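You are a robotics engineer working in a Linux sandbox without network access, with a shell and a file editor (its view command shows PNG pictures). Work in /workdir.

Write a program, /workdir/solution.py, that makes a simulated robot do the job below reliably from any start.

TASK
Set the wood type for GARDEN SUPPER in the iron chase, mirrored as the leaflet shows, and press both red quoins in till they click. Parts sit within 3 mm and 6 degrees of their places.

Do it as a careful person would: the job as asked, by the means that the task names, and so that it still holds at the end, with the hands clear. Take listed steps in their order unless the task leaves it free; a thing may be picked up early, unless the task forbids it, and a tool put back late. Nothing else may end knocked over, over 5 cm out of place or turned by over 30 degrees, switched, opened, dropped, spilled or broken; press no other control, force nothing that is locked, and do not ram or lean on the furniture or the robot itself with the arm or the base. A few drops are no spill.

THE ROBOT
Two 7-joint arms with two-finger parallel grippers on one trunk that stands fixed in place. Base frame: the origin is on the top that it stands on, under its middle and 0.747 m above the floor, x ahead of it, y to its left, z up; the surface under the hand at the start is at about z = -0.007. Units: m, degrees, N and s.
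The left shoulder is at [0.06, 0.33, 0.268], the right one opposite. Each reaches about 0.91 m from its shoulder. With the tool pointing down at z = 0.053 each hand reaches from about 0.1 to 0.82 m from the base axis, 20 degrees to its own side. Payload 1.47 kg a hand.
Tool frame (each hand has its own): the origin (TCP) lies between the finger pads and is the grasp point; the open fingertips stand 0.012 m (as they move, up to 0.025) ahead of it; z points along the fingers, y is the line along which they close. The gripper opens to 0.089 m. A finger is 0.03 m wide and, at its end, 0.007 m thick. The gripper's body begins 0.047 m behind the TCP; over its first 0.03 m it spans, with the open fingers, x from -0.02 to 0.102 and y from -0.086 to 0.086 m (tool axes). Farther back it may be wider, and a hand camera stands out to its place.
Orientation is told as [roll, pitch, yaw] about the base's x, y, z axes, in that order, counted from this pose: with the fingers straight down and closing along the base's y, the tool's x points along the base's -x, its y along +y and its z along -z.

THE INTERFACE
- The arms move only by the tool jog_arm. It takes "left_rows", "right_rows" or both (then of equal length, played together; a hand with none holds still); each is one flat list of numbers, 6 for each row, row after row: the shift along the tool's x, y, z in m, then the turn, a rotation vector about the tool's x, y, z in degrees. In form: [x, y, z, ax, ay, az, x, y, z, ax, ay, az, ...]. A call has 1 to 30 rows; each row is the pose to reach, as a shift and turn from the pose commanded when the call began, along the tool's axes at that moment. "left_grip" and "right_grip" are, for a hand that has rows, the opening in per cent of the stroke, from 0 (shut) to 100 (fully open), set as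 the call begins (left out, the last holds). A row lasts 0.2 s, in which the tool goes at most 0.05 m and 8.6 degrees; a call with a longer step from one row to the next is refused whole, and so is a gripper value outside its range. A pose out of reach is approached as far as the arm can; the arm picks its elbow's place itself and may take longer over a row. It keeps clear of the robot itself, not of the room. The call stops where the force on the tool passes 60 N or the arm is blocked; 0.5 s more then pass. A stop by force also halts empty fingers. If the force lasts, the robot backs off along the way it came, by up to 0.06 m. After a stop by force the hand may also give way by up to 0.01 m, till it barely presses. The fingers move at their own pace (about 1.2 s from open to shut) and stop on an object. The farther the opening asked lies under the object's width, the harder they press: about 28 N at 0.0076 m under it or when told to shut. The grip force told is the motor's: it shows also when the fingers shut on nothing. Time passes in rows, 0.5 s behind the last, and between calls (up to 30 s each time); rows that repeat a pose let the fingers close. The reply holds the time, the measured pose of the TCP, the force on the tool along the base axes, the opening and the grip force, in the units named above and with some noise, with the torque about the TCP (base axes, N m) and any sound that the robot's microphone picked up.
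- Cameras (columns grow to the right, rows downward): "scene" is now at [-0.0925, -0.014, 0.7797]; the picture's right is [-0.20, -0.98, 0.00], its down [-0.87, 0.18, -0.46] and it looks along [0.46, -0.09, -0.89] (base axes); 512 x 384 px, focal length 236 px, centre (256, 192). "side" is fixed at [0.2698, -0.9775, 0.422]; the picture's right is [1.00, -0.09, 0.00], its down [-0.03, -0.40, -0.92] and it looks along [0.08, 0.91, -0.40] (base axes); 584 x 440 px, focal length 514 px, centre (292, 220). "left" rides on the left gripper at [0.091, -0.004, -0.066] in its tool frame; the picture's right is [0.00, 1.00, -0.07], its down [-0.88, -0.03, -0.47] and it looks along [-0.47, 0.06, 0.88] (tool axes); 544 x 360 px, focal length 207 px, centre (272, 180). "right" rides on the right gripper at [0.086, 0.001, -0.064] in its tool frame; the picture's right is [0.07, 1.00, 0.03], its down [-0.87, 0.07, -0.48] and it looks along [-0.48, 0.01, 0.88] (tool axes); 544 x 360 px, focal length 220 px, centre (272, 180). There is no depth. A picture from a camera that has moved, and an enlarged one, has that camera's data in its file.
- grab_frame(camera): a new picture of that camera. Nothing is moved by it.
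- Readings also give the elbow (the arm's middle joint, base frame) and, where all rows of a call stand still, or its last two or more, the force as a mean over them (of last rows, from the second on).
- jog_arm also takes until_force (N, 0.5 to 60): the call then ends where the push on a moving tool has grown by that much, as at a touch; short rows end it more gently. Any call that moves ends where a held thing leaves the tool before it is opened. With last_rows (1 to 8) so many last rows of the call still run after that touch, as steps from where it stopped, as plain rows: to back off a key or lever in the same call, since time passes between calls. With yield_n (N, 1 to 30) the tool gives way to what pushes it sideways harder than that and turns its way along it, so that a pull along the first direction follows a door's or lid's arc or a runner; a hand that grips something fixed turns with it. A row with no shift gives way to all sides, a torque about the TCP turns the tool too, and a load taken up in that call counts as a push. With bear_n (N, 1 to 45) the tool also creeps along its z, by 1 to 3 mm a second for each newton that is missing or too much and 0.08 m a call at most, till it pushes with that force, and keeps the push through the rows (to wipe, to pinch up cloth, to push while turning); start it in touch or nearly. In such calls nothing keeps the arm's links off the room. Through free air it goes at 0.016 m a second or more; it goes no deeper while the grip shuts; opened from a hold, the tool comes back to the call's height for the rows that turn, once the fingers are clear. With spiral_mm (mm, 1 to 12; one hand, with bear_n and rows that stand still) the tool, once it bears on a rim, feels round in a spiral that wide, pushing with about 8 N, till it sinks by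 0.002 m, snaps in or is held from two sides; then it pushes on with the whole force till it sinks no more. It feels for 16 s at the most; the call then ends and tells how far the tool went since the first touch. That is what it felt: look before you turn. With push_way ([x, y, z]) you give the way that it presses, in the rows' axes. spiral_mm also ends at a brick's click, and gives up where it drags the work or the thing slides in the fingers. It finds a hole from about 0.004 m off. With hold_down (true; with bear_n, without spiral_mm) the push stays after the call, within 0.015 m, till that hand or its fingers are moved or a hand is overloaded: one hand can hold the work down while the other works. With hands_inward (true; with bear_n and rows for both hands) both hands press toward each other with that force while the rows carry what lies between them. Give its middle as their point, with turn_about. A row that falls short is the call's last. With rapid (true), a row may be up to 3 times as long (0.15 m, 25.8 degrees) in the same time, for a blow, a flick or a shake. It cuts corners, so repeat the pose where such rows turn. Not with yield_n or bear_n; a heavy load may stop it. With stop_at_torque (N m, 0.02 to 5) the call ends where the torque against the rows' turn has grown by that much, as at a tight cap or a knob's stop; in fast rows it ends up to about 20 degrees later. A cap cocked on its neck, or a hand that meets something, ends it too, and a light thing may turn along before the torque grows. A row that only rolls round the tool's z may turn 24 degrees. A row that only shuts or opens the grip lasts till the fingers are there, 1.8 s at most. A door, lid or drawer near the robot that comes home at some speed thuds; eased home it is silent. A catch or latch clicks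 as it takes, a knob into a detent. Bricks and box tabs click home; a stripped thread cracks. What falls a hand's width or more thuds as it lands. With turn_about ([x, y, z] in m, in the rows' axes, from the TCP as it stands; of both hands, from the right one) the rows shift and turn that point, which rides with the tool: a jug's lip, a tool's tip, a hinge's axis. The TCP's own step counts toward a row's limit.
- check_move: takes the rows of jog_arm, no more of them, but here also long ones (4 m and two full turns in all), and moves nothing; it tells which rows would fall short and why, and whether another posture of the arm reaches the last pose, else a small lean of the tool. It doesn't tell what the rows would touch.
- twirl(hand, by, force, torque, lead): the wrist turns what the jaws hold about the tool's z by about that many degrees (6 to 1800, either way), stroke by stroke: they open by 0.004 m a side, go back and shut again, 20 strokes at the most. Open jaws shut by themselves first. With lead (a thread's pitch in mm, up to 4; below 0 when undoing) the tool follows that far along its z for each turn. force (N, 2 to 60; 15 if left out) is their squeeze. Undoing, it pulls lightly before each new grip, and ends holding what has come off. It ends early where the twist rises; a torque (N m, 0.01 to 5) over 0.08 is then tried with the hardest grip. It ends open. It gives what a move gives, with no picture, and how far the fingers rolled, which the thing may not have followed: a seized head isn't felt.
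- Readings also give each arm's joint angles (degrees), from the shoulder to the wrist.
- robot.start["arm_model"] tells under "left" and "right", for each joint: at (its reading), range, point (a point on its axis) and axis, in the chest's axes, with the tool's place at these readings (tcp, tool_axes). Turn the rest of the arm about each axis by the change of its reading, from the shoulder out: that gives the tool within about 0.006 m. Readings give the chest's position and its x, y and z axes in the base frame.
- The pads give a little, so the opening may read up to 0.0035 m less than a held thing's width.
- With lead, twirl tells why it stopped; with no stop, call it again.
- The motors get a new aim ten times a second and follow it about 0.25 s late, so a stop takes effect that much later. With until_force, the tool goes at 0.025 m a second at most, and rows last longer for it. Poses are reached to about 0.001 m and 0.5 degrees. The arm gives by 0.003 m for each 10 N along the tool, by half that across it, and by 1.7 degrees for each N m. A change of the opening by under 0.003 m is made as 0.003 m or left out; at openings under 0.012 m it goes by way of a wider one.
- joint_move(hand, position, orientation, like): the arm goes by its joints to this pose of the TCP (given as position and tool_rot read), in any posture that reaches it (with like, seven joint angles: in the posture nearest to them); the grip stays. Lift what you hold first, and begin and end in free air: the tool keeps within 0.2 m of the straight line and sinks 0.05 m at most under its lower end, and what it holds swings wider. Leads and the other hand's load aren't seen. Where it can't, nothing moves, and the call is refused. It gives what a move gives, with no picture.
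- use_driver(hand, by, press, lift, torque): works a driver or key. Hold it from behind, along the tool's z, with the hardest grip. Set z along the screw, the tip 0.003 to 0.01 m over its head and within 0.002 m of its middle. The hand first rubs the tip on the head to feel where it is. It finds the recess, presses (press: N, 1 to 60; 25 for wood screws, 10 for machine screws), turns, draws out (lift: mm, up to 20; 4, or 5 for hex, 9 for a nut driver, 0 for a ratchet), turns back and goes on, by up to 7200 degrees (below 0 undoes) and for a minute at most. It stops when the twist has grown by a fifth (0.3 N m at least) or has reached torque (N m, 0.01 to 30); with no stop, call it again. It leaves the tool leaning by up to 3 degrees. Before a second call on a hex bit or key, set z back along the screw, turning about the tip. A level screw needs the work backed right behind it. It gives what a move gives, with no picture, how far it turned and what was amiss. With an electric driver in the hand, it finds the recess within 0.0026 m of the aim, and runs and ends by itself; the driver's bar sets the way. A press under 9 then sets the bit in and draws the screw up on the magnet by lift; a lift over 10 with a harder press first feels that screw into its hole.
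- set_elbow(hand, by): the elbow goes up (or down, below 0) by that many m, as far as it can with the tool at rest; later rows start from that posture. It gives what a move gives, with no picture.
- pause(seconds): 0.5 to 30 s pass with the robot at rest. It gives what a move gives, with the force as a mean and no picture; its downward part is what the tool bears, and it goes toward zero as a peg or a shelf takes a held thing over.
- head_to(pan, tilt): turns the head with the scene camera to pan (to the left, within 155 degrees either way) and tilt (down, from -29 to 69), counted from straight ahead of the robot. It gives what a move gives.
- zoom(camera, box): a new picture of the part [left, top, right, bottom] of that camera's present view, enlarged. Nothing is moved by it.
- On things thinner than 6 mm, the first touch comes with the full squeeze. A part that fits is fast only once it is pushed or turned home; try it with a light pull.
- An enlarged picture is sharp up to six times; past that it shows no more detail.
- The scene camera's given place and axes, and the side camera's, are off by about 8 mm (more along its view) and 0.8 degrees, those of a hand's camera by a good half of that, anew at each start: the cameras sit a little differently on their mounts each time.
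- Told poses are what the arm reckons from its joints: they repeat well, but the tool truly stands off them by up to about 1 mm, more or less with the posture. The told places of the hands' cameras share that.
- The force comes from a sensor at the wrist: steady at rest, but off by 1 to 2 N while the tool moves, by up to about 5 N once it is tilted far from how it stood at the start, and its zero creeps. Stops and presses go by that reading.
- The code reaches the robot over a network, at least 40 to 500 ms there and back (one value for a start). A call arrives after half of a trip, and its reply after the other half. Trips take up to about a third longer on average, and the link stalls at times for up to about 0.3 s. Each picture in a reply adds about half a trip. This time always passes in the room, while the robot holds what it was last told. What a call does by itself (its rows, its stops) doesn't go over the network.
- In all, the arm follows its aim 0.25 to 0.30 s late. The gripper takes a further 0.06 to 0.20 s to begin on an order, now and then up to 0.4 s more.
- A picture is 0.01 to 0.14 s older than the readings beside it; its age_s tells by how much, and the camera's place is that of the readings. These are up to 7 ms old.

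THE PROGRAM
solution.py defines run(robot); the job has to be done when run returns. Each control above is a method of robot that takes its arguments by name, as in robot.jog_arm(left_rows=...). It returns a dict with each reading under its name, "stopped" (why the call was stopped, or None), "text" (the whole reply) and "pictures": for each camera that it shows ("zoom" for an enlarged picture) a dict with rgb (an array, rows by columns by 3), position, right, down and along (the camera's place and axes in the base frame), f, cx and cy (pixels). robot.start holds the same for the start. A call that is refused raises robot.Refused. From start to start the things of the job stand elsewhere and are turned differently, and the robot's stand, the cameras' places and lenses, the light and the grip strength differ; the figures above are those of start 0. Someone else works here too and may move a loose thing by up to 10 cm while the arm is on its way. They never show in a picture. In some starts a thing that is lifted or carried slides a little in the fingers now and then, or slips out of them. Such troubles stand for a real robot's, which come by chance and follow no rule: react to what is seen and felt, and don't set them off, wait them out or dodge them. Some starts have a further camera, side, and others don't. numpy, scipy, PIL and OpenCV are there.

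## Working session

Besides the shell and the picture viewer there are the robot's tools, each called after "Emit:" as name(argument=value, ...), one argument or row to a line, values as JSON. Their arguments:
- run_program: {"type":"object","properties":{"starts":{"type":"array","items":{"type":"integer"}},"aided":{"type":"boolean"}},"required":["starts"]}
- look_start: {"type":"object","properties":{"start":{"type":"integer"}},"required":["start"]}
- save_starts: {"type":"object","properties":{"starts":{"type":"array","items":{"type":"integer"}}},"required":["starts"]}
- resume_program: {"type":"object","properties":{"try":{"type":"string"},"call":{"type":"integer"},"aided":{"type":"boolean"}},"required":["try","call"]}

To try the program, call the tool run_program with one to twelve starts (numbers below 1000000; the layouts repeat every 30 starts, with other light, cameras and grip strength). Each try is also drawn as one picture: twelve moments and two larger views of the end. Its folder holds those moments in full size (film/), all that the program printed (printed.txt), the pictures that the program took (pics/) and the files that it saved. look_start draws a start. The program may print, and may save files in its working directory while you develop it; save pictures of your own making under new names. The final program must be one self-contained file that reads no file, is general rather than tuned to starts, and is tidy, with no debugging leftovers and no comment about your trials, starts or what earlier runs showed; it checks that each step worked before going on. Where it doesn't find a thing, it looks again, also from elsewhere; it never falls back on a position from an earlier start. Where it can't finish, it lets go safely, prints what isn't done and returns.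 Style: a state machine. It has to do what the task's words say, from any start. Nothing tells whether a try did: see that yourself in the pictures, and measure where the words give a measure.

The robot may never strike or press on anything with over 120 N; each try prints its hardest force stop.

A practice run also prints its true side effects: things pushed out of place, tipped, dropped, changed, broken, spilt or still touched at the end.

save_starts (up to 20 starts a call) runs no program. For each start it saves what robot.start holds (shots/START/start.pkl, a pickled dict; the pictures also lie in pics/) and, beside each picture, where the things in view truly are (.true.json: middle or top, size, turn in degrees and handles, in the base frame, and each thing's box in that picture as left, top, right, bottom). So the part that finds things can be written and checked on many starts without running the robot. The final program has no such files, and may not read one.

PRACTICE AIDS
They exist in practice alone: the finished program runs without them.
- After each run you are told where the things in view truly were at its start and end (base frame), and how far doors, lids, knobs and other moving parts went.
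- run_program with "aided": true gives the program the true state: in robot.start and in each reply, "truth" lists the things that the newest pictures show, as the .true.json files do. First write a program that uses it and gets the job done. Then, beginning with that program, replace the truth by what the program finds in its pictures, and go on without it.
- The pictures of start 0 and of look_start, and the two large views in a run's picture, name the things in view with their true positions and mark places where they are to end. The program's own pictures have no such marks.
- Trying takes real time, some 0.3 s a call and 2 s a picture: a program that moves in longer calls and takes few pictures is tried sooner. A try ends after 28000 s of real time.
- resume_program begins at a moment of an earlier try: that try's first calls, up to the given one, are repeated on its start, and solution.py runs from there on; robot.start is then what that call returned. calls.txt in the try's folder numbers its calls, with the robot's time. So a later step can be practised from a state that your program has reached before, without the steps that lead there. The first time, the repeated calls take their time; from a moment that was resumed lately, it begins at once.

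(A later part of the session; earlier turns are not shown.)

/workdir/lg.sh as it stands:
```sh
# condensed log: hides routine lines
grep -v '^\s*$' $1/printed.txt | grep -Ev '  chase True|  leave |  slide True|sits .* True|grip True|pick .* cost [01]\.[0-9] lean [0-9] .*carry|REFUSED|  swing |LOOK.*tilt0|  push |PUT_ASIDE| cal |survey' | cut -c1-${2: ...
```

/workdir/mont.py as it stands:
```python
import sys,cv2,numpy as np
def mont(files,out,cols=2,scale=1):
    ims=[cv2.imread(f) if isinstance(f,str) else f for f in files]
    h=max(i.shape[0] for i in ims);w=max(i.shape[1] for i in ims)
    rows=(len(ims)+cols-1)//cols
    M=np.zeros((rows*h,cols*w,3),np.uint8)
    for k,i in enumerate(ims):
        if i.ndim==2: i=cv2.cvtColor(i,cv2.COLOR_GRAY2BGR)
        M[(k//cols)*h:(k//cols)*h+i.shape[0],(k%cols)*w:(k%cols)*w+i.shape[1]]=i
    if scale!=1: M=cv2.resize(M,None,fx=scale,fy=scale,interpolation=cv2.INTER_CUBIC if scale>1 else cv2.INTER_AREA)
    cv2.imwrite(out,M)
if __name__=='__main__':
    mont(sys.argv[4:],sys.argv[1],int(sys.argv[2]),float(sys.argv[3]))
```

Emit:
run_program(
  starts=[2,27,13,15,5,16],
  aided=true,
)

```text
start 2: the program ran to its end; ended at 1286 s after 731 calls; force stops 2, the hardest at 184 N; side effects: none; picture: runs/020_start2/film.png
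truly, at the start (base frame, m): iron chase middle [0.372, -0.066, 0.009], turned -85.0 degrees; letter g block middle [0.515, -0.069, 0.011], turned 27.0 degrees; letter a block middle [0.234, -0.126, 0.011], turned 31.0 degrees; letter r block middle [0.333, 0.305, 0.018], turned -83.0 degrees; letter d block middle [0.211, 0.088, 0.011], turned -117.0 degrees; letter e block middle [0.319, -0.481, 0.015], turned 143.0 degrees; letter n block middle [0.428, 0.246, 0.018], turned -42.0 degrees; spacing strip middle [0.367, -0.303, 0.012], turned 84.0 degrees; leaf block middle [0.46, -0.317, 0.018], turned 80.0 degrees; daisy block middle [0.092, -0.255, 0.011], turned -14.0 degrees; leaf block middle [0.132, 0.082, 0.011], turned 59.0 degrees; spacing strip middle [0.143, -0.157, 0.005], turned 66.0 degrees; letter s block middle [0.318, 0.204, 0.018], turned -79.0 degrees; letter u block middle [0.105, 0.241, 0.011], turned -165.0 degrees; letter p block middle [0.521, -0.301, 0.014], turned 172.0 degrees; letter p block middle [0.444, 0.174, 0.018], turned 56.0 degrees
truly, at the end (base frame, m): iron chase middle [0.372, -0.066, 0.009], turned -85.0 degrees; letter g block middle [0.435, -0.12, 0.021], turned -85.0 degrees; letter a block middle [0.433, -0.095, 0.021], turned -85.0 degrees; letter r block middle [0.431, -0.07, 0.021], turned -85.0 degrees; letter d block middle [0.429, -0.045, 0.021], turned -85.0 degrees; letter e block middle [0.346, -0.028, 0.021], turned -85.0 degrees; letter n block middle [0.425, 0.0, 0.021], turned -85.0 degrees; spacing strip middle [0.326, -0.069, 0.015], turned -85.0 degrees; leaf block middle [0.393, -0.108, 0.021], turned 95.0 degrees; daisy block middle [0.39, -0.063, 0.021], turned 95.0 degrees; leaf block middle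 [0.386, -0.019, 0.021], turned 95.0 degrees; spacing strip middle [0.407, -0.062, 0.015], turned -85.0 degrees; letter s block middle [0.354, -0.13, 0.021], turned -85.0 degrees; letter u block middle [0.352, -0.103, 0.021], turned -85.0 degrees; letter p block middle [0.35, -0.077, 0.021], turned -85.0 degrees; letter p block middle [0.348, -0.051, 0.021], turned -85.0 degrees

start 27: the program ran to its end; ended at 1280 s after 667 calls; force stops 0; side effects: none; picture: runs/020_start27/film.png
truly, at the start (base frame, m): iron chase middle [0.274, -0.101, 0.006], turned -98.0 degrees; letter g block middle [0.356, 0.206, 0.014], turned 94.0 degrees; letter a block middle [0.237, -0.229, 0.008], turned 38.0 degrees; letter r block middle [0.423, 0.104, 0.014], turned -33.0 degrees; letter d block middle [0.496, 0.186, 0.014], turned 13.0 degrees; letter e block middle [0.352, -0.482, 0.014], turned -64.0 degrees; letter n block middle [0.099, 0.254, 0.008], turned 134.0 degrees; spacing strip middle [0.313, -0.348, 0.009], turned 87.0 degrees; leaf block middle [0.417, -0.005, 0.008], turned 103.0 degrees; daisy block middle [0.149, -0.19, 0.008], turned 77.0 degrees; leaf block middle [0.281, -0.476, 0.014], turned 46.0 degrees; spacing strip middle [0.44, -0.151, 0.003], turned 113.0 degrees; letter s block middle [0.297, 0.197, 0.014], turned 143.0 degrees; letter u block middle [0.262, 0.111, 0.014], turned 90.0 degrees; letter p block middle [0.171, -0.271, 0.014], turned -92.0 degrees; letter p block middle [0.125, 0.007, 0.008], turned -128.0 degrees
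truly, at the end (base frame, m): iron chase middle [0.274, -0.1, 0.006], turned -98.0 degrees; letter g block middle [0.318, -0.161, 0.017], turned -98.0 degrees; letter a block middle [0.321, -0.138, 0.017], turned -98.0 degrees; letter r block middle [0.261, -0.042, 0.017], turned -98.0 degrees; letter d block middle [0.328, -0.094, 0.017], turned -98.0 degrees; letter e block middle [0.258, -0.062, 0.017], turned -98.0 degrees; letter n block middle [0.334, -0.053, 0.017], turned -98.0 degrees; spacing strip middle [0.233, -0.094, 0.011], turned -98.0 degrees; leaf block middle [0.284, -0.142, 0.017], turned 82.0 degrees; daisy block middle [0.29, -0.102, 0.017], turned -98.0 degrees; leaf block middle [0.295, -0.063, 0.017], turned 82.0 degrees; spacing strip middle [0.305, -0.104, 0.011], turned -98.0 degrees; letter s block middle [0.245, -0.153, 0.017], turned -98.0 degrees; letter u block middle [0.249, -0.129, 0.017], turned -98.0 degrees; letter p block middle [0.255, -0.083, 0.017], turned -98.0 degrees; letter p block middle [0.252, -0.106, 0.017], turned -98.0 degrees

start 13: the program ran to its end; ended at 1250 s after 740 calls; force stops 0; side effects: none; picture: runs/020_start13/film.png
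truly, at the start (base frame, m): iron chase middle [0.323, 0.002, 0.003], turned -83.0 degrees; letter g block middle [0.489, 0.029, 0.005], turned 159.0 degrees; letter a block middle [0.388, 0.142, 0.009], turned -73.0 degrees; letter r block middle [0.221, 0.247, 0.012], turned -61.0 degrees; letter d block middle [0.468, -0.082, 0.005], turned 109.0 degrees; letter e block middle [0.169, -0.305, 0.005], turned -100.0 degrees; letter n block middle [0.375, 0.25, 0.012], turned 66.0 degrees; spacing strip middle [0.36, -0.211, 0.006], turned 88.0 degrees; leaf block middle [0.47, 0.144, 0.01], turned 109.0 degrees; daisy block middle [0.1, -0.241, 0.005], turned -30.0 degrees; leaf block middle [0.232, 0.148, 0.005], turned 68.0 degrees; spacing strip middle [0.431, -0.273, 0.006], turned -131.0 degrees; letter s block middle [0.496, -0.168, 0.012], turned -36.0 degrees; letter u block middle [0.369, 0.411, 0.012], turned 65.0 degrees; letter p block middle [0.378, 0.344, 0.012], turned 149.0 degrees; letter p block middle [0.163, 0.246, 0.005], turned -17.0 degrees
truly, at the end (base frame, m): iron chase middle [0.327, 0.008, 0.003], turned -82.0 degrees; letter g block middle [0.39, -0.04, 0.014], turned -82.0 degrees; letter a block middle [0.386, -0.016, 0.014], turned -82.0 degrees; letter r block middle [0.297, 0.063, 0.014], turned -82.0 degrees; letter d block middle [0.38, 0.03, 0.014], turned -82.0 degrees; letter e block middle [0.3, 0.042, 0.014], turned -82.0 degrees; letter n block middle [0.374, 0.073, 0.014], turned -82.0 degrees; spacing strip middle [0.36, 0.013, 0.009], turned -82.0 degrees; leaf block middle [0.349, -0.03, 0.014], turned 98.0 degrees; daisy block middle [0.343, 0.011, 0.014], turned 98.0 degrees; leaf block middle [0.337,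 0.053, 0.014], turned -82.0 degrees; spacing strip middle [0.327, 0.009, 0.009], turned 98.0 degrees; letter s block middle [0.314, -0.054, 0.014], turned -82.0 degrees; letter u block middle [0.31, -0.028, 0.014], turned -82.0 degrees; letter p block middle [0.303, 0.02, 0.014], turned -82.0 degrees; letter p block middle [0.307, -0.004, 0.014], turned -82.0 degrees

start 15: the program ran to its end; ended at 1382 s after 719 calls; force stops 0; side effects: none; picture: runs/020_start15/film.png
truly, at the start (base frame, m): iron chase middle [0.283, -0.052, 0.001], turned -100.0 degrees; letter g block middle [0.154, 0.362, 0.003], turned 63.0 degrees; letter a block middle [0.253, -0.293, 0.01], turned 21.0 degrees; letter r block middle [0.223, 0.284, 0.01], turned -95.0 degrees; letter d block middle [0.186, 0.214, 0.01], turned -8.0 degrees; letter e block middle [0.459, -0.364, 0.01], turned 47.0 degrees; letter n block middle [0.279, 0.083, 0.007], turned -14.0 degrees; spacing strip middle [0.346, -0.304, 0.005], turned 100.0 degrees; leaf block middle [0.416, -0.013, 0.003], turned -74.0 degrees; daisy block middle [0.083, -0.195, 0.003], turned 125.0 degrees; leaf block middle [0.472, 0.174, 0.01], turned 104.0 degrees; spacing strip middle [0.47, -0.273, 0.005], turned 68.0 degrees; letter s block middle [0.367, 0.258, 0.01], turned -43.0 degrees; letter u block middle [0.323, -0.475, 0.01], turned 136.0 degrees; letter p block middle [0.207, 0.24, 0.01], turned -43.0 degrees; letter p block middle [0.231, 0.329, 0.01], turned -119.0 degrees
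truly, at the end (base frame, m): iron chase middle [0.283, -0.052, 0.001], turned -100.0 degrees; letter g block middle [0.325, -0.115, 0.012], turned -100.0 degrees; letter a block middle [0.329, -0.092, 0.012], turned -100.0 degrees; letter r block middle [0.273, 0.006, 0.012], turned -100.0 degrees; letter d block middle [0.337, -0.048, 0.012], turned -100.0 degrees; letter e block middle [0.269, -0.014, 0.012], turned -100.0 degrees; letter n block middle [0.344, -0.007, 0.012], turned -100.0 degrees; spacing strip middle [0.243, -0.044, 0.007], turned -100.0 degrees; leaf block middle [0.306, -0.015, 0.012], turned -100.0 degrees; daisy block middle [0.299, -0.054, 0.012], turned 80.0 degrees; leaf block middle [0.292, -0.093, 0.012], turned -100.0 degrees; spacing strip middle [0.283, -0.052, 0.007], turned -100.0 degrees; letter s block middle [0.253, -0.103, 0.012], turned -100.0 degrees; letter u block middle [0.258, -0.079, 0.012], turned -100.0 degrees; letter p block middle [0.266, -0.034, 0.012], turned -100.0 degrees; letter p block middle [0.262, -0.056, 0.012], turned -100.0 degrees

start 5: the program ran to its end; ended at 1470 s after 754 calls; force stops 0; side effects: none; picture: runs/020_start5/film.png
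truly, at the start (base frame, m): iron chase middle [0.317, 0.017, 0.003], turned -100.0 degrees; letter g block middle [0.46, 0.106, 0.005], turned -163.0 degrees; letter a block middle [0.116, 0.053, 0.005], turned -66.0 degrees; letter r block middle [0.42, 0.33, 0.011], turned 92.0 degrees; letter d block middle [0.18, 0.09, 0.005], turned 4.0 degrees; letter e block middle [0.454, -0.136, 0.011], turned 4.0 degrees; letter n block middle [0.488, 0.393, 0.011], turned 137.0 degrees; spacing strip middle [0.37, -0.216, 0.006], turned 98.0 degrees; leaf block middle [0.505, 0.026, 0.005], turned 81.0 degrees; daisy block middle [0.069, -0.229, 0.005], turned 89.0 degrees; leaf block middle [0.311, 0.159, 0.01], turned -117.0 degrees; spacing strip middle [0.47, -0.069, -0.001], turned 151.0 degrees; letter s block middle [0.362, -0.37, 0.011], turned 108.0 degrees; letter u block middle [0.218, 0.315, 0.011], turned 66.0 degrees; letter p block middle [0.3, 0.251, 0.011], turned 153.0 degrees; letter p block middle [0.359, 0.41, 0.011], turned -29.0 degrees
truly, at the end (base frame, m): iron chase middle [0.317, 0.017, 0.003], turned -100.0 degrees; letter g block middle [0.361, -0.047, 0.014], turned -100.0 degrees; letter a block middle [0.365, -0.023, 0.014], turned -100.0 degrees; letter r block middle [0.369, 0.0, 0.014], turned -100.0 degrees; letter d block middle [0.373, 0.022, 0.014], turned -100.0 degrees; letter e block middle [0.302, 0.057, 0.014], turned -100.0 degrees; letter n block middle [0.38, 0.064, 0.014], turned -100.0 degrees; spacing strip middle [0.275, 0.024, 0.008], turned -100.0 degrees; leaf block middle [0.326, -0.026, 0.014], turned -100.0 degrees; daisy block middle [0.333, 0.015, 0.014], turned -100.0 degrees; leaf block middle [0.34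, 0.056, 0.014], turned -100.0 degrees; spacing strip middle [0.349, 0.012, 0.008], turned -100.0 degrees; letter s block middle [0.286, -0.037, 0.014], turned -100.0 degrees; letter u block middle [0.29, -0.012, 0.014], turned -100.0 degrees; letter p block middle [0.294, 0.012, 0.014], turned -100.0 degrees; letter p block middle [0.298, 0.036, 0.014], turned -100.0 degrees

start 16: the program ran to its end; ended at 1342 s after 765 calls; force stops 0; side effects: none; picture: runs/020_start16/film.png
truly, at the start (base frame, m): iron chase middle [0.321, 0.09, 0.002], turned -97.0 degrees; letter g block middle [0.479, 0.057, 0.004], turned -151.0 degrees; letter a block middle [0.412, 0.312, 0.01], turned 162.0 degrees; letter r block middle [0.452, 0.377, 0.01], turned 85.0 degrees; letter d block middle [0.062, 0.173, 0.004], turned -163.0 degrees; letter e block middle [0.141, 0.036, 0.004], turned -51.0 degrees; letter n block middle [0.18, 0.362, 0.004], turned 58.0 degrees; spacing strip middle [0.371, -0.166, 0.005], turned 89.0 degrees; leaf block middle [0.276, 0.464, 0.01], turned -141.0 degrees; daisy block middle [0.515, -0.19, 0.01], turned -42.0 degrees; leaf block middle [0.385, 0.46, 0.01], turned -25.0 degrees; spacing strip middle [0.421, -0.293, 0.005], turned -180.0 degrees; letter s block middle [0.433, -0.094, 0.01], turned -177.0 degrees; letter u block middle [0.513, 0.262, 0.01], turned 90.0 degrees; letter p block middle [0.084, -0.006, 0.004], turned 31.0 degrees; letter p block middle [0.172, 0.416, 0.004], turned -121.0 degrees
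truly, at the end (base frame, m): iron chase middle [0.321, 0.09, 0.002], turned -97.0 degrees; letter g block middle [0.369, 0.03, 0.012], turned -97.0 degrees; letter a block middle [0.371, 0.053, 0.012], turned -97.0 degrees; letter r block middle [0.374, 0.076, 0.012], turned -97.0 degrees; letter d block middle [0.377, 0.098, 0.012], turned -97.0 degrees; letter e block middle [0.305, 0.129, 0.012], turned -97.0 degrees; letter n block middle [0.381, 0.14, 0.012], turned -97.0 degrees; spacing strip middle [0.28, 0.096, 0.007], turned -97.0 degrees; leaf block middle [0.333, 0.048, 0.012], turned 83.0 degrees; daisy block middle [0.338, 0.089, 0.012], turned -97.0 degrees; leaf block middle [0.343, 0.13, 0.012], turned 83.0 degrees; spacing strip middle [0.354, 0.086, 0.007], turned 83.0 degrees; letter s block middle [0.294, 0.036, 0.012], turned -97.0 degrees; letter u block middle [0.297, 0.06, 0.012], turned -97.0 degrees; letter p block middle [0.3, 0.084, 0.012], turned -97.0 degrees; letter p block middle [0.302, 0.108, 0.012], turned -97.0 degrees
```

```bash
cd /workdir; sed -i 's/LOOK\.\*tilt0/LOOK.*tilt[0-9] |LOOK.*tilt0|LOOK.*tilt1[0-9] |REVIEW|RECOVER/' lg.sh; sh lg.sh runs/020_start2 170 | head -40
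```

```text
260|480   pick right cost 2.3 lean 30 open 7.0 w 31.2/31.3 -> put_aside
382|683   pick right cost 0.8 lean 13 open 7.0 w 31.2/31.3 -> carry
427|758   pick right cost 1.9 lean 18 open 7.0 w 31.2/31.3 -> carry
450|803   pick left cost 1.7 lean 30 open 7.0 w 27.2/27.2 -> put_aside
540|961   around [615.9 191.9   8.8] ['strip 0.70 [701 125   7]']
548|976   around [700.9 125.4   6.6] []
548|976 LOOK strip (row 6, place 1) -> None
551|988   STOP joint_move stopped (left hand): the arm was blocked; the commanded pose is now the measured one
554|994   STOP joint_move stopped (left hand): the arm was blocked; the commanded pose is now the measured one
557|998   STOP joint_move stopped (left hand): the force on the tool passed its limit at 117 N (the readings are from after the stop); the commanded pose is now the measu
557|998   NOGO left [499.5 568.3  81.2] [ -33.9   16.4    0.1  120.2   31.9   54.2 -124.9] [ -39.3   21.8    0.   116.4   37.7   53.7 -125.3]
558|999   STOP joint_move stopped (left hand): the arm was blocked (hand on something outside); the commanded pose is now the measured one
561|1004   STOP joint_move stopped (left hand): the arm was blocked; the commanded pose is now the measured one
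564|1009   STOP joint_move stopped (left hand): the arm was blocked; the commanded pose is now the measured one
564|1009   NOGO left [499.5 568.3  81.2] [ -33.2   15.3    0.7  121.9   32.7   52.9 -123.7] [ -39.3   21.8    0.   116.4   37.7   53.7 -125.3]
565|1010   STOP joint_move stopped (left hand): the arm was blocked; the commanded pose is now the measured one
568|1016   STOP joint_move stopped (left hand): the force on the tool passed its limit at 184 N (the readings are from after the stop); the commanded pose is now the meas
571|1020   STOP joint_move stopped (left hand): the arm was blocked; the commanded pose is now the measured one
571|1020   NOGO left [521.3 576.9  81.2] [ -30.6   24.6    0.2  104.1   20.3   69.5 -139.7] [ -37.8   34.1    0.    95.2   24.6   71.8 -140. ]
572|1022   STOP joint_move stopped (left hand): the arm was blocked; the commanded pose is now the measured one
578|1030   around [579.  503.    8.5] []
578|1030 LOOK strip (row 6, place 1) -> None
580|1035   around [199.8 330. ] ['quoin 1.00 [469 312  13]', 'P 0.71 [493 319  11] yaw']
583|1046   around [ 200. -330.] ['quoin 0.97 [ 463 -182   ', 'strip 0.86 [ 368 -303   ']
629|1131   pick left cost 1.1 lean 0 open 7.0 w 18.8/19.1 -> put_aside
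659|1175   PRESS_QUOIN
664|1188   HEARD heard: snap
690|1232   PRESS_QUOIN
700|1256   HEARD heard: snap
Done: the type is set and both quoins have clicked.
real 1356 cpu 164 set 20
```

```bash
cd /workdir && grep survey runs/020_start2/printed.txt | cut -c1-760; ls runs/020_start2/v05[3-8]*; python3 mont.py /tmp/m.png 3 0.8 runs/020_start2/v0540.png runs/020_start2/v0578.png runs/020_start2/v0583.png runs/020_start2/v0580.png $(ls runs/020_start2/film/* | tail -1) runs/020_start2/v0550.png; for n in 27 13 15 5 16; do echo == $n; sh lg.sh runs/020_start$n 120 | grep -v 'pick.*carry'; done
```

```text
52|50 survey strip 1.00 (143,-157); quoin 1.00 (466,313); quoin 0.98 (467,-179); strip 0.91 (406,-294); A 0.91 (234,-125); U 0.90 (105,241); leaf 0.90 (133,83); P 0.89 (448,176); R 0.88 (335,307); daisy 0.88 (93,-254); N 0.87 (431,248); D 0.87 (211,88); S 0.87 (321,207); E 0.84 (505,253); G 0.83 (514,-68); leaf 0.82 (463,-317); R 0.81 (346,146); P 0.79 (524,-302); E 0.78 (321,-483); strip 0.72 (616,192); strip 0.68 (579,503) leaflet [584.2 -89.2  -1.6]
runs/020_start2/v0530.png
runs/020_start2/v0532.png
runs/020_start2/v0536.png
runs/020_start2/v0538.png
runs/020_start2/v0540.png
runs/020_start2/v0542.png
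runs/020_start2/v0546.png
runs/020_start2/v0548.png
runs/020_start2/v0550.png
runs/020_start2/v0576.png
runs/020_start2/v0578.png
runs/020_start2/v0580.png
runs/020_start2/v0583.png
runs/020_start2/v0585.png
runs/020_start2/v0587.png
== 27
35|61   NOGO right [ 193.5 -131.6  153.2] [ 44.9 -23.7  -1.3 160.   -0.4  43.6 -37.9] None
65|151   pick left cost 2.2 lean 30 open 7.0 w 28.1/28.2 -> put_aside
249|504   sits strip False 0.60 [-1.  -1.1 -2.1] [-16.4  -2.3  -1.2]
424|841   pick right cost 1.1 lean 30 open 7.0 w 22.8/22.9 -> put_aside
594|1166 LOOK quoin (row 7, place 1) -> quoin 0.93 [ 211 -506   12] yaw92 tilt13
608|1194   HEARD heard: snap
630|1233   lower True [0.  0.6 4. ] [ 0.3 -0.8  4. ] [ 0.6 -2.3 -1.2]
631|1235   HEARD heard: snap
Done: the type is set and both quoins have clicked.
real 1304 cpu 129 set 20
== 13
199|380   around [ 360.8 -211.2    3.8] ['quoin 1.00 [ 293 -279   ', 'strip 0.87 [ 390 -204   ', 'S 0.77 [ 498 -167    8
270|517   pick right cost 1.8 lean 30 open 7.0 w 29.5/29.6 -> put_aside
292|555   STOP joint_move stopped (right hand): the held thing left the tool; the commanded pose is now the measured one
292|555   NOGO right [337.3   0.   77.8] [ 64.    0.3   5.7 143.6   0.4  36.   72.3] [ 50.    7.    0.  136.2  -0.   36.
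300|564   around [199.5  40.8   9.8] ['quoin 1.00 [166 -48   7]', 'strip 0.84 [261  -4   7]', 'A 0.75 [462 178   5] yaw'
308|586   tumbled [199.5  40.8   9.8] daisy 0.88 [190  53   5] yaw-23 tilt90 err[-0.6  0.4  0.8] y-0 T90
308|586 LOOK daisy (row 3, place 2) -> daisy 0.88 [190  53   5] yaw-23 tilt90 err[-0.6  0.4  0.8] y-0 T90
314|602   pick right cost 2.5 lean 30 open 4.5 w 29.5/29.6 -> put_aside
327|627   SHORT check_move right hand would fall short: row 2 (row 2: joint 5, 7 at its end (1 is at the shoulder); shor
328|627   SHORT check_move right hand would fall short: row 2 (row 2: joint 5, 7 at its end (1 is at the shoulder); shor
329|627   SHORT check_move right hand would fall short: row 2 (row 2: joint 5, 7 at its end (1 is at the shoulder); shor
329|627   NOGO right [209.  -51.  119.1] [  75.    -7.    16.7  173.5 -143.9   47.8  173. ] [ 61.9 -20.1   0.  156.6  -0
330|627   SHORT check_move right hand would fall short: row 2 (row 2: joint 5, 7 at its end (1 is at the shoulder); shor
331|627   SHORT check_move right hand would fall short: row 2 (row 2: joint 5, 7 at its end (1 is at the shoulder); shor
332|627   SHORT check_move right hand would fall short: row 2 (row 2: joint 5, 7 at its end (1 is at the shoulder); shor
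332|627   NOGO right [218.   -6.3 119.1] [  75.    -7.    16.7  173.5 -143.9   47.8  173. ] [  64.   -11.     0.   148.4
333|627   SHORT check_move right hand would fall short: row 2 (row 2: joint 5, 7 at its end (1 is at the shoulder); shor
334|627   SHORT check_move right hand would fall short: row 2 (row 2: joint 5, 7 at its end (1 is at the shoulder); shor
335|627   SHORT check_move right hand would fall short: row 2 (row 2: joint 5, 7 at its end (1 is at the shoulder); shor
335|627   NOGO right [172.9 -30.2  83.2] [  75.    -7.    16.7  173.5 -143.9   47.8  173. ] [  53.8   -8.7    0.   155.4
336|627   SHORT check_move right hand would fall short: row 2 (row 2: joint 5, 7 at its end (1 is at the shoulder); shor
337|627   SHORT check_move right hand would fall short: row 2 (row 2: joint 5, 7 at its end (1 is at the shoulder); shor
338|627   SHORT check_move right hand would fall short: row 2 (row 2: joint 5, 7 at its end (1 is at the shoulder); shor
338|627   NOGO right [203.5  36.9 119.1] [  75.    -7.    16.7  173.5 -143.9   47.8  173. ] [  68.6   -4.7    0.   141.8
339|627   SHORT check_move right hand would fall short: row 2 (row 2: joint 5, 7 at its end (1 is at the shoulder); shor
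340|627   SHORT check_move right hand would fall short: row 2 (row 2: joint 5, 7 at its end (1 is at the shoulder); shor
341|627   SHORT check_move right hand would fall short: row 2 (row 2: joint 5, 7 at its end (1 is at the shoulder); shor
341|627   NOGO right [151.1  13.2 119.1] [  75.    -7.    16.7  173.5 -143.9   47.8  173. ] [ 75.1 -12.    0.  149.4  -0
342|627   SHORT check_move right hand would fall short: row 2 (row 2: joint 5, 7 at its end (1 is at the shoulder); shor
343|627   SHORT check_move right hand would fall short: row 2 (row 2: joint 5, 7 at its end (1 is at the shoulder); shor
344|627   SHORT check_move right hand would fall short: row 2 (row 2: joint 5, 7 at its end (1 is at the shoulder); shor
344|627   NOGO right [116.9  43.4 119.1] [  75.    -7.    16.7  173.5 -143.9   47.8  173. ] [ 81.3  -7.7   0.  145.1  -0
345|627   SHORT check_move right hand would fall short: row 2 (row 2: joint 5, 7 at its end (1 is at the shoulder); shor
346|627   SHORT check_move right hand would fall short: row 2 (row 2: joint 5, 7 at its end (1 is at the shoulder); shor
347|627   SHORT check_move right hand would fall short: row 2 (row 2: joint 5, 7 at its end (1 is at the shoulder); shor
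347|627   NOGO right [195.8   4.1 119.1] [  75.    -7.    16.7  173.5 -143.9   47.8  173. ] [ 67.9 -10.9   0.  148.3  -0
348|627   SHORT check_move right hand would fall short: row 2 (row 2: joint 5, 7 at its end (1 is at the shoulder); shor
349|627   SHORT check_move right hand would fall short: row 2 (row 2: joint 5, 7 at its end (1 is at the shoulder); shor
350|627   SHORT check_move right hand would fall short: row 2 (row 2: joint 5, 7 at its end (1 is at the shoulder); shor
350|627   NOGO right [102.4  86.6 119.1] [  75.    -7.    16.7  173.5 -143.9   47.8  173. ] [ 84.2  -0.3   0.  136.8  -0
351|627   SHORT check_move right hand would fall short: row 2 (row 2: joint 5, 7 at its end (1 is at the shoulder); shor
352|627   SHORT check_move right hand would fall short: row 2 (row 2: joint 5, 7 at its end (1 is at the shoulder); shor
353|627   SHORT check_move right hand would fall short: row 2 (row 2: joint 5, 7 at its end (1 is at the shoulder); shor
353|627   NOGO right [188.1   2.8 179.2] [  75.    -7.    16.7  173.5 -143.9   47.8  173. ] [ 57.  -27.2   0.  156.8  40
354|627   SHORT check_move right hand would fall short: row 2 (row 2: joint 5, 7 at its end (1 is at the shoulder); shor
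355|627   SHORT check_move right hand would fall short: row 2 (row 2: joint 5, 7 at its end (1 is at the shoulder); shor
355|627   NOGO right [117.4  58.5 179.2] [  75.    -7.    16.7  173.5 -143.9   47.8  173. ] [ 95.1   1.5   0.  124.6 -25
356|627   SHORT check_move right hand would fall short: row 2 (row 2: joint 5, 7 at its end (1 is at the shoulder); shor
357|627   SHORT check_move right hand would fall short: row 2 (row 2: joint 5, 7 at its end (1 is at the shoulder); shor
358|627   SHORT check_move right hand would fall short: row 2 (row 2: joint 5, 7 at its end (1 is at the shoulder); shor
358|627   NOGO right [203.   21.7 179.2] [  75.    -7.    16.7  173.5 -143.9   47.8  173. ] [  52.5  -10.8    0.   139.8
359|627   SHORT check_move right hand would fall short: row 2 (row 2: joint 5, 7 at its end (1 is at the shoulder); shor
360|627   SHORT check_move right hand would fall short: row 2 (row 2: joint 5, 7 at its end (1 is at the shoulder); shor
361|627   SHORT check_move right hand would fall short: row 2 (row 2: joint 5, 7 at its end (1 is at the shoulder); shor
361|627   NOGO right [206.5  45.6 179.2] [  75.    -7.    16.7  173.5 -143.9   47.8  173. ] [  55.4    3.2    0.   122.5
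361|627   around [160.2  40.1   7.6] []
362|627   SHORT check_move right hand would fall short: row 2 (row 2: joint 5, 7 at its end (1 is at the shoulder); shor
363|627   SHORT check_move right hand would fall short: row 2 (row 2: joint 5, 7 at its end (1 is at the shoulder); shor
364|627   SHORT check_move right hand would fall short: row 2 (row 2: joint 5, 7 at its end (1 is at the shoulder); shor
364|627   NOGO right [121.   91.3  97.1] [  75.    -7.    16.7  173.5 -143.9   47.8  173. ] [ 81.8   3.6   0.  136.5  -0
365|627   SHORT check_move right hand would fall short: row 2 (row 2: joint 5, 7 at its end (1 is at the shoulder); shor
366|627   SHORT check_move right hand would fall short: row 2 (row 2: joint 5, 7 at its end (1 is at the shoulder); shor
367|627   SHORT check_move right hand would fall short: row 2 (row 2: joint 5, 7 at its end (1 is at the shoulder); shor
367|627   NOGO right [ 86.8 121.4  97.1] [  75.    -7.    16.7  173.5 -143.9   47.8  173. ] [ 86.6   8.    0.  130.9  -0
368|627   SHORT check_move right hand would fall short: row 2 (row 2: joint 5, 7 at its end (1 is at the shoulder); shor
369|627   SHORT check_move right hand would fall short: row 2 (row 2: joint 5, 7 at its end (1 is at the shoulder); shor
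370|627   SHORT check_move right hand would fall short: row 2 (row 2: joint 5, 7 at its end (1 is at the shoulder); shor
370|627   NOGO right [165.7  82.2  97.1] [  75.    -7.    16.7  173.5 -143.9   47.8  173. ] [ 75.6   3.6   0.  136.6  -0
371|627   SHORT check_move right hand would fall short: row 2 (row 2: joint 5, 7 at its end (1 is at the shoulder); shor
372|627   SHORT check_move right hand would fall short: row 2 (row 2: joint 5, 7 at its end (1 is at the shoulder); shor
373|627   SHORT check_move right hand would fall short: row 2 (row 2: joint 5, 7 at its end (1 is at the shoulder); shor
373|627   NOGO right [208.9  96.7  97.1] [  75.    -7.    16.7  173.5 -143.9   47.8  173. ] [ 70.8   7.9   0.  130.9  -0
374|627   SHORT check_move right hand would fall short: row 2 (row 2: joint 5, 7 at its end (1 is at the shoulder); shor
375|627   SHORT check_move right hand would fall short: row 2 (row 2: joint 5, 7 at its end (1 is at the shoulder); shor
376|627   SHORT check_move right hand would fall short: row 2 (row 2: joint 5, 7 at its end (1 is at the shoulder); shor
376|627   NOGO right [146.7  -4.1 109.7] [  75.    -7.    16.7  173.5 -143.9   47.8  173. ] [ 75.1 -14.3   0.  153.4  -0
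377|627   SHORT check_move right hand would fall short: row 2 (row 2: joint 5, 7 at its end (1 is at the shoulder); shor
378|627   SHORT check_move right hand would fall short: row 2 (row 2: joint 5, 7 at its end (1 is at the shoulder); shor
379|627   SHORT check_move right hand would fall short: row 2 (row 2: joint 5, 7 at its end (1 is at the shoulder); shor
379|627   NOGO right [155.8  40.5 109.7] [  75.    -7.    16.7  173.5 -143.9   47.8  173. ] [  75.5   -5.5    0.   144.6
380|627   SHORT check_move right hand would fall short: row 2 (row 2: joint 5, 7 at its end (1 is at the shoulder); shor
381|627   SHORT check_move right hand would fall short: row 2 (row 2: joint 5, 7 at its end (1 is at the shoulder); shor
382|627   SHORT check_move right hand would fall short: row 2 (row 2: joint 5, 7 at its end (1 is at the shoulder); shor
382|627   NOGO right [141.3  83.7 109.7] [  75.    -7.    16.7  173.5 -143.9   47.8  173. ] [  78.9    1.3    0.   136.7
383|627   SHORT check_move right hand would fall short: row 2 (row 2: joint 5, 7 at its end (1 is at the shoulder); shor
384|627   SHORT check_move right hand would fall short: row 2 (row 2: joint 5, 7 at its end (1 is at the shoulder); shor
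384|627   NOGO right [ 309.8 -400.1  397.9] [  75.    -7.    16.7  173.5 -143.9   47.8  173. ] [-15.6 -39.8   0.  122.9 
388|645   NOGO left [164.5  35.  104.8] [   1.2  -23.1   -1.1  149.9   -0.5   53.2 -108.8] [  70.5  -18.7    0.   158.3 
389|645   SHORT check_move right hand would fall short: row 2 (row 2: joint 5, 7 at its end (1 is at the shoulder); shor
390|645   SHORT check_move right hand would fall short: row 2 (row 2: joint 5, 7 at its end (1 is at the shoulder); shor
390|645   NOGO right [ 309.8 -400.1  397.9] [  75.    -7.    16.7  173.4 -143.9   47.8  173. ] [-15.6 -39.8   0.  122.9 
393|648   SHORT check_move right hand would fall short: row 2 (row 2: joint 5, 7 at its end (1 is at the shoulder); shor
394|648   SHORT check_move right hand would fall short: row 2 (row 2: joint 5, 7 at its end (1 is at the shoulder); shor
394|648   NOGO right [ 309.8 -400.1  397.9] [  75.    -7.    16.7  173.5 -143.9   47.8  173. ] [-15.6 -39.8   0.  122.9 
396|651   tumbled [160.2  40.1   7.6] daisy 0.84 [161  40   5] yaw149 tilt1 err[-0.4 -0.2  1.5] y-1 T0
397|651   SHORT check_move right hand would fall short: row 2 (row 2: joint 5, 7 at its end (1 is at the shoulder); shor
398|651   SHORT check_move right hand would fall short: row 2 (row 2: joint 5, 7 at its end (1 is at the shoulder); shor
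398|651   NOGO right [ 309.8 -400.1  397.9] [  75.    -7.    16.7  173.5 -143.9   47.8  173. ] [-15.6 -39.8   0.  122.9 
405|662   SHORT check_move right hand would fall short: row 2 (row 2: joint 5, 7 at its end (1 is at the shoulder); shor
406|662   SHORT check_move right hand would fall short: row 2 (row 2: joint 5, 7 at its end (1 is at the shoulder); shor
406|662   NOGO right [ 309.8 -400.1  397.9] [  75.    -7.    16.7  173.5 -143.9   47.8  173. ] [-15.6 -39.8   0.  122.9 
519|875   pick right cost 1.5 lean 30 open 7.0 w 19.7/19.8 -> put_aside
581|977   pick left cost 1.4 lean 30 open 7.0 w 29.5/29.6 -> put_aside
682|1152   sits E False 0.86 [-2.2  2.5  0.8] [-0.4  2.5  0.2]
682|1152   sits P False 0.91 [-2.1  2.5  0.5] [-0.5  0.4  0.1]
682|1152   sits U False 0.85 [-1.9  2.4  0.3] [-0.7 -2.1  0. ]
709|1198   sits R False 0.86 [-1.2  3.3  0.8] [-0.8 -0.1  0.3]
709|1198   sits E False 0.62 [-2.6  1.  -2.5] [ 0.3  2.8 -0.2]
709|1198   sits P False 0.92 [-1.8  3.5  0.5] [-0.4  1.1  0.1]
709|1198   sits P False 0.89 [-1.2  3.4  0.5] [-0.4 -2.9  0.1]
709|1198   sits U False 0.22 [-0.6 -0.4  5.4] [-3.9  1.3 -0.4]
709|1198   sits S False 0.85 [-0.9  3.3  0.6] [-0.5  1.  -0. ]
736|1246   sits R False 0.86 [-1.3  3.6  0.5] [-0.8 -0.3  0.3]
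736|1246   sits E False 0.51 [-1.6  0.6 -2.3] [-1.5 -2.4  0.9]
736|1246   sits P False 0.85 [-2.   2.2 -0. ] [-7.3  0.7  0.3]
736|1246   sits P False 0.81 [-1.6  2.2  0.5] [-5.9 -1.8 -0.9]
736|1246   sits U False 0.23 [-0.6 -0.1  4.9] [-2.8  1.6 -0.5]
736|1246   sits S False 0.85 [-0.9  3.8  0.4] [-0.6  0.6  0.1]
Stopped: R (row 5, place 1) can't be pushed home
Not done: strip (row 6, place 1) is not in its place; quoin (row 7, place 1) is not in its place; quoin (row 7, place 2)
real 1319 cpu 158 set 17
== 15
107|227   pick left cost 1.5 lean 30 open 7.0 w 21.9/21.9 -> put_aside
188|386   around [200.1 330.2] ['P 0.87 [232 328   4] yaw', 'R 0.83 [224 284   2] yaw', 'P 0.82 [204 239   6] yaw', 'S 0
199|411   pick left cost 2.3 lean 30 open 7.0 w 28.1/27.9 -> put_aside
270|543   sits strip False 0.71 [ 0.8 -0.2  1.2] [12.5  2.2  0.4]
315|628   pick right cost 1.4 lean 30 open 7.0 w 28.1/27.9 -> put_aside
633|1224   HEARD heard: snap
640|1237   around [200.1 330.2] []
643|1248   around [ 199.9 -329.8] ['quoin 0.88 [ 207 -361   ']
653|1273   pick right cost 1.1 lean 30 open 7.0 w 16.7/17.0 -> put_aside
683|1323   PRESS_QUOIN
689|1342   HEARD heard: snap
710|1370   sits E False 0.82 [-1.4  1.2  0.7] [-0.1  6.1  0.1]
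Not done: E (row 5, place 2) is not in its place
real 1415 cpu 147 set 19
== 5
130|257   STOP joint_move stopped (left hand): the held thing left the tool; the commanded pose is now the measured one
130|257   NOGO left [363.6 -10.8  73.6] [ 27.1   3.5  -1.1 139.6   0.3  37.   27.7] [ 48.3  11.6   0.  130.9  -0.   37.6
261|495   NOGO right [ -31.2 -209.1   77.9] [ 50.3 -22.7  27.3 164.5   2.   65.  161.8] [113.7 -24.3  25.  166.    2.3  
267|516   NOGO right [  59.7 -195.3   76.6] [ -0.2 -23.2   0.3 149.9   0.2  53.3  12.5] [ 98.9 -38.6   0.  175.4  -6.3  
267|516   pick right cost 2.4 lean 22 open 7.0 w 88.8/19.5 -> inspect
269|520   NOGO right [ -29.7 -210.    78.3] [ 50.1 -23.   27.1 164.7   1.9  64.9 161.5] [113.7 -24.8  25.  166.3   2.5  
277|543   pick right cost 1.6 lean 30 open 7.0 w 19.6/19.5 -> put_aside
445|844   STOP joint_move stopped (left hand): the held thing left the tool; the commanded pose is now the measured one
445|844   NOGO left [287.3  -0.2  75.5] [ -0.6 -23.1  25.8 163.9  15.9  38.2 139.2] [ 55.5   2.5   0.  142.6  -0.   35. 
453|860   around [330.8 214.6   8.5] ['U 0.80 [216 319   5] yaw']
461|886   tumbled [330.8 214.6   8.5] P 0.95 [292 256  12] yaw147 tilt180 UNFACED err[0.7 0.6 0.2] y179 T180
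461|886 LOOK P (row 5, place 4) -> P 0.95 [292 256  12] yaw147 tilt180 UNFACED err[0.7 0.6 0.2] y179 T180
467|901   pick left cost 6.3 lean 30 open 7.0 w 23.6/23.8 -> put_aside
482|928   around [440.  299.8  14.3] ['U 0.72 [218 315   9] yaw']
490|947   tumbled [440.  299.8  14.3] P 0.79 [441 300  14] yaw-30 tilt90 err[0.1 0.5 0.4] y0 T90
490|947 LOOK P (row 5, place 4) -> P 0.79 [441 300  14] yaw-30 tilt90 err[0.1 0.5 0.4] y0 T90
496|965   pick left cost 1.6 lean 30 open 7.0 w 23.6/23.8 -> put_aside
604|1160 LOOK strip (row 6, place 1) -> strip 0.54 [ 370 -214    6] yaw99 tilt3
612|1181   pick right cost 0.8 lean 3 open 7.0 w 88.4/13.7 -> inspect
618|1190   around [ 369.6 -214.5    5.7] ['quoin 0.94 [ 414 -368   ', 'strip 0.78 [ 333 -228   ']
675|1299   PRESS_QUOIN
681|1314   HEARD heard: snap
688|1346   around [269.3  60.7   6.3] []
688|1346 LOOK quoin (row 7, place 2) -> None
691|1360   around [200.2 330.1] []
694|1373   around [ 199.8 -329.9] ['quoin 0.90 [ 208 -360   ']
717|1424   HEARD heard: snap
Done: the type is set and both quoins have clicked.
real 1524 cpu 212 set 20
== 16
54|109   around [200. 330.] ['R 0.78 [383 367   6] yaw', 'P 0.77 [169 418  -2] yaw', 'strip 0.76 [136 325   0]', 'A 0.76
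64|133   pick left cost 1.6 lean 30 open 7.0 w 23.7/23.5 -> put_aside
127|239   pick left cost 1.4 lean 30 open 7.0 w 22.5/22.5 -> put_aside
236|419   pick right cost 1.0 lean 0 open 7.0 w 88.8/13.4 -> inspect
242|434   around [ 371.1 -166.     4.8] ['strip 1.00 [ 421 -294   ', 'strip 0.99 [323 -72   4]', 'quoin 0.96 [ 297 -317 
314|569   pick right cost 1.0 lean 0 open 7.0 w 88.5/19.2 -> inspect
418|756   slide False [ 2.5 -3.4  2.9] [-0.9 -0.4 -0.8]
418|756   BACK_OUT
483|865   pick left cost 1.4 lean 30 open 7.0 w 28.8/28.8 -> put_aside
519|923   NOGO left [83.9  4.7 68.2] [   0.3  -23.1   -0.3  149.9   -0.1   53.1 -163.2] [  54.8   11.9   25.   132.4    
655|1170 LOOK quoin (row 7, place 1) -> quoin 0.72 [ 297 -317    7] yaw89 tilt9
676|1203   PRESS_QUOIN
682|1218   HEARD heard: snap
693|1239   pick right cost 1.4 lean 30 open 7.0 w 17.1/17.6 -> put_aside
724|1286   PRESS_QUOIN
729|1303   HEARD heard: snap
Done: the type is set and both quoins have clicked.
real 1405 cpu 162 set 20
```

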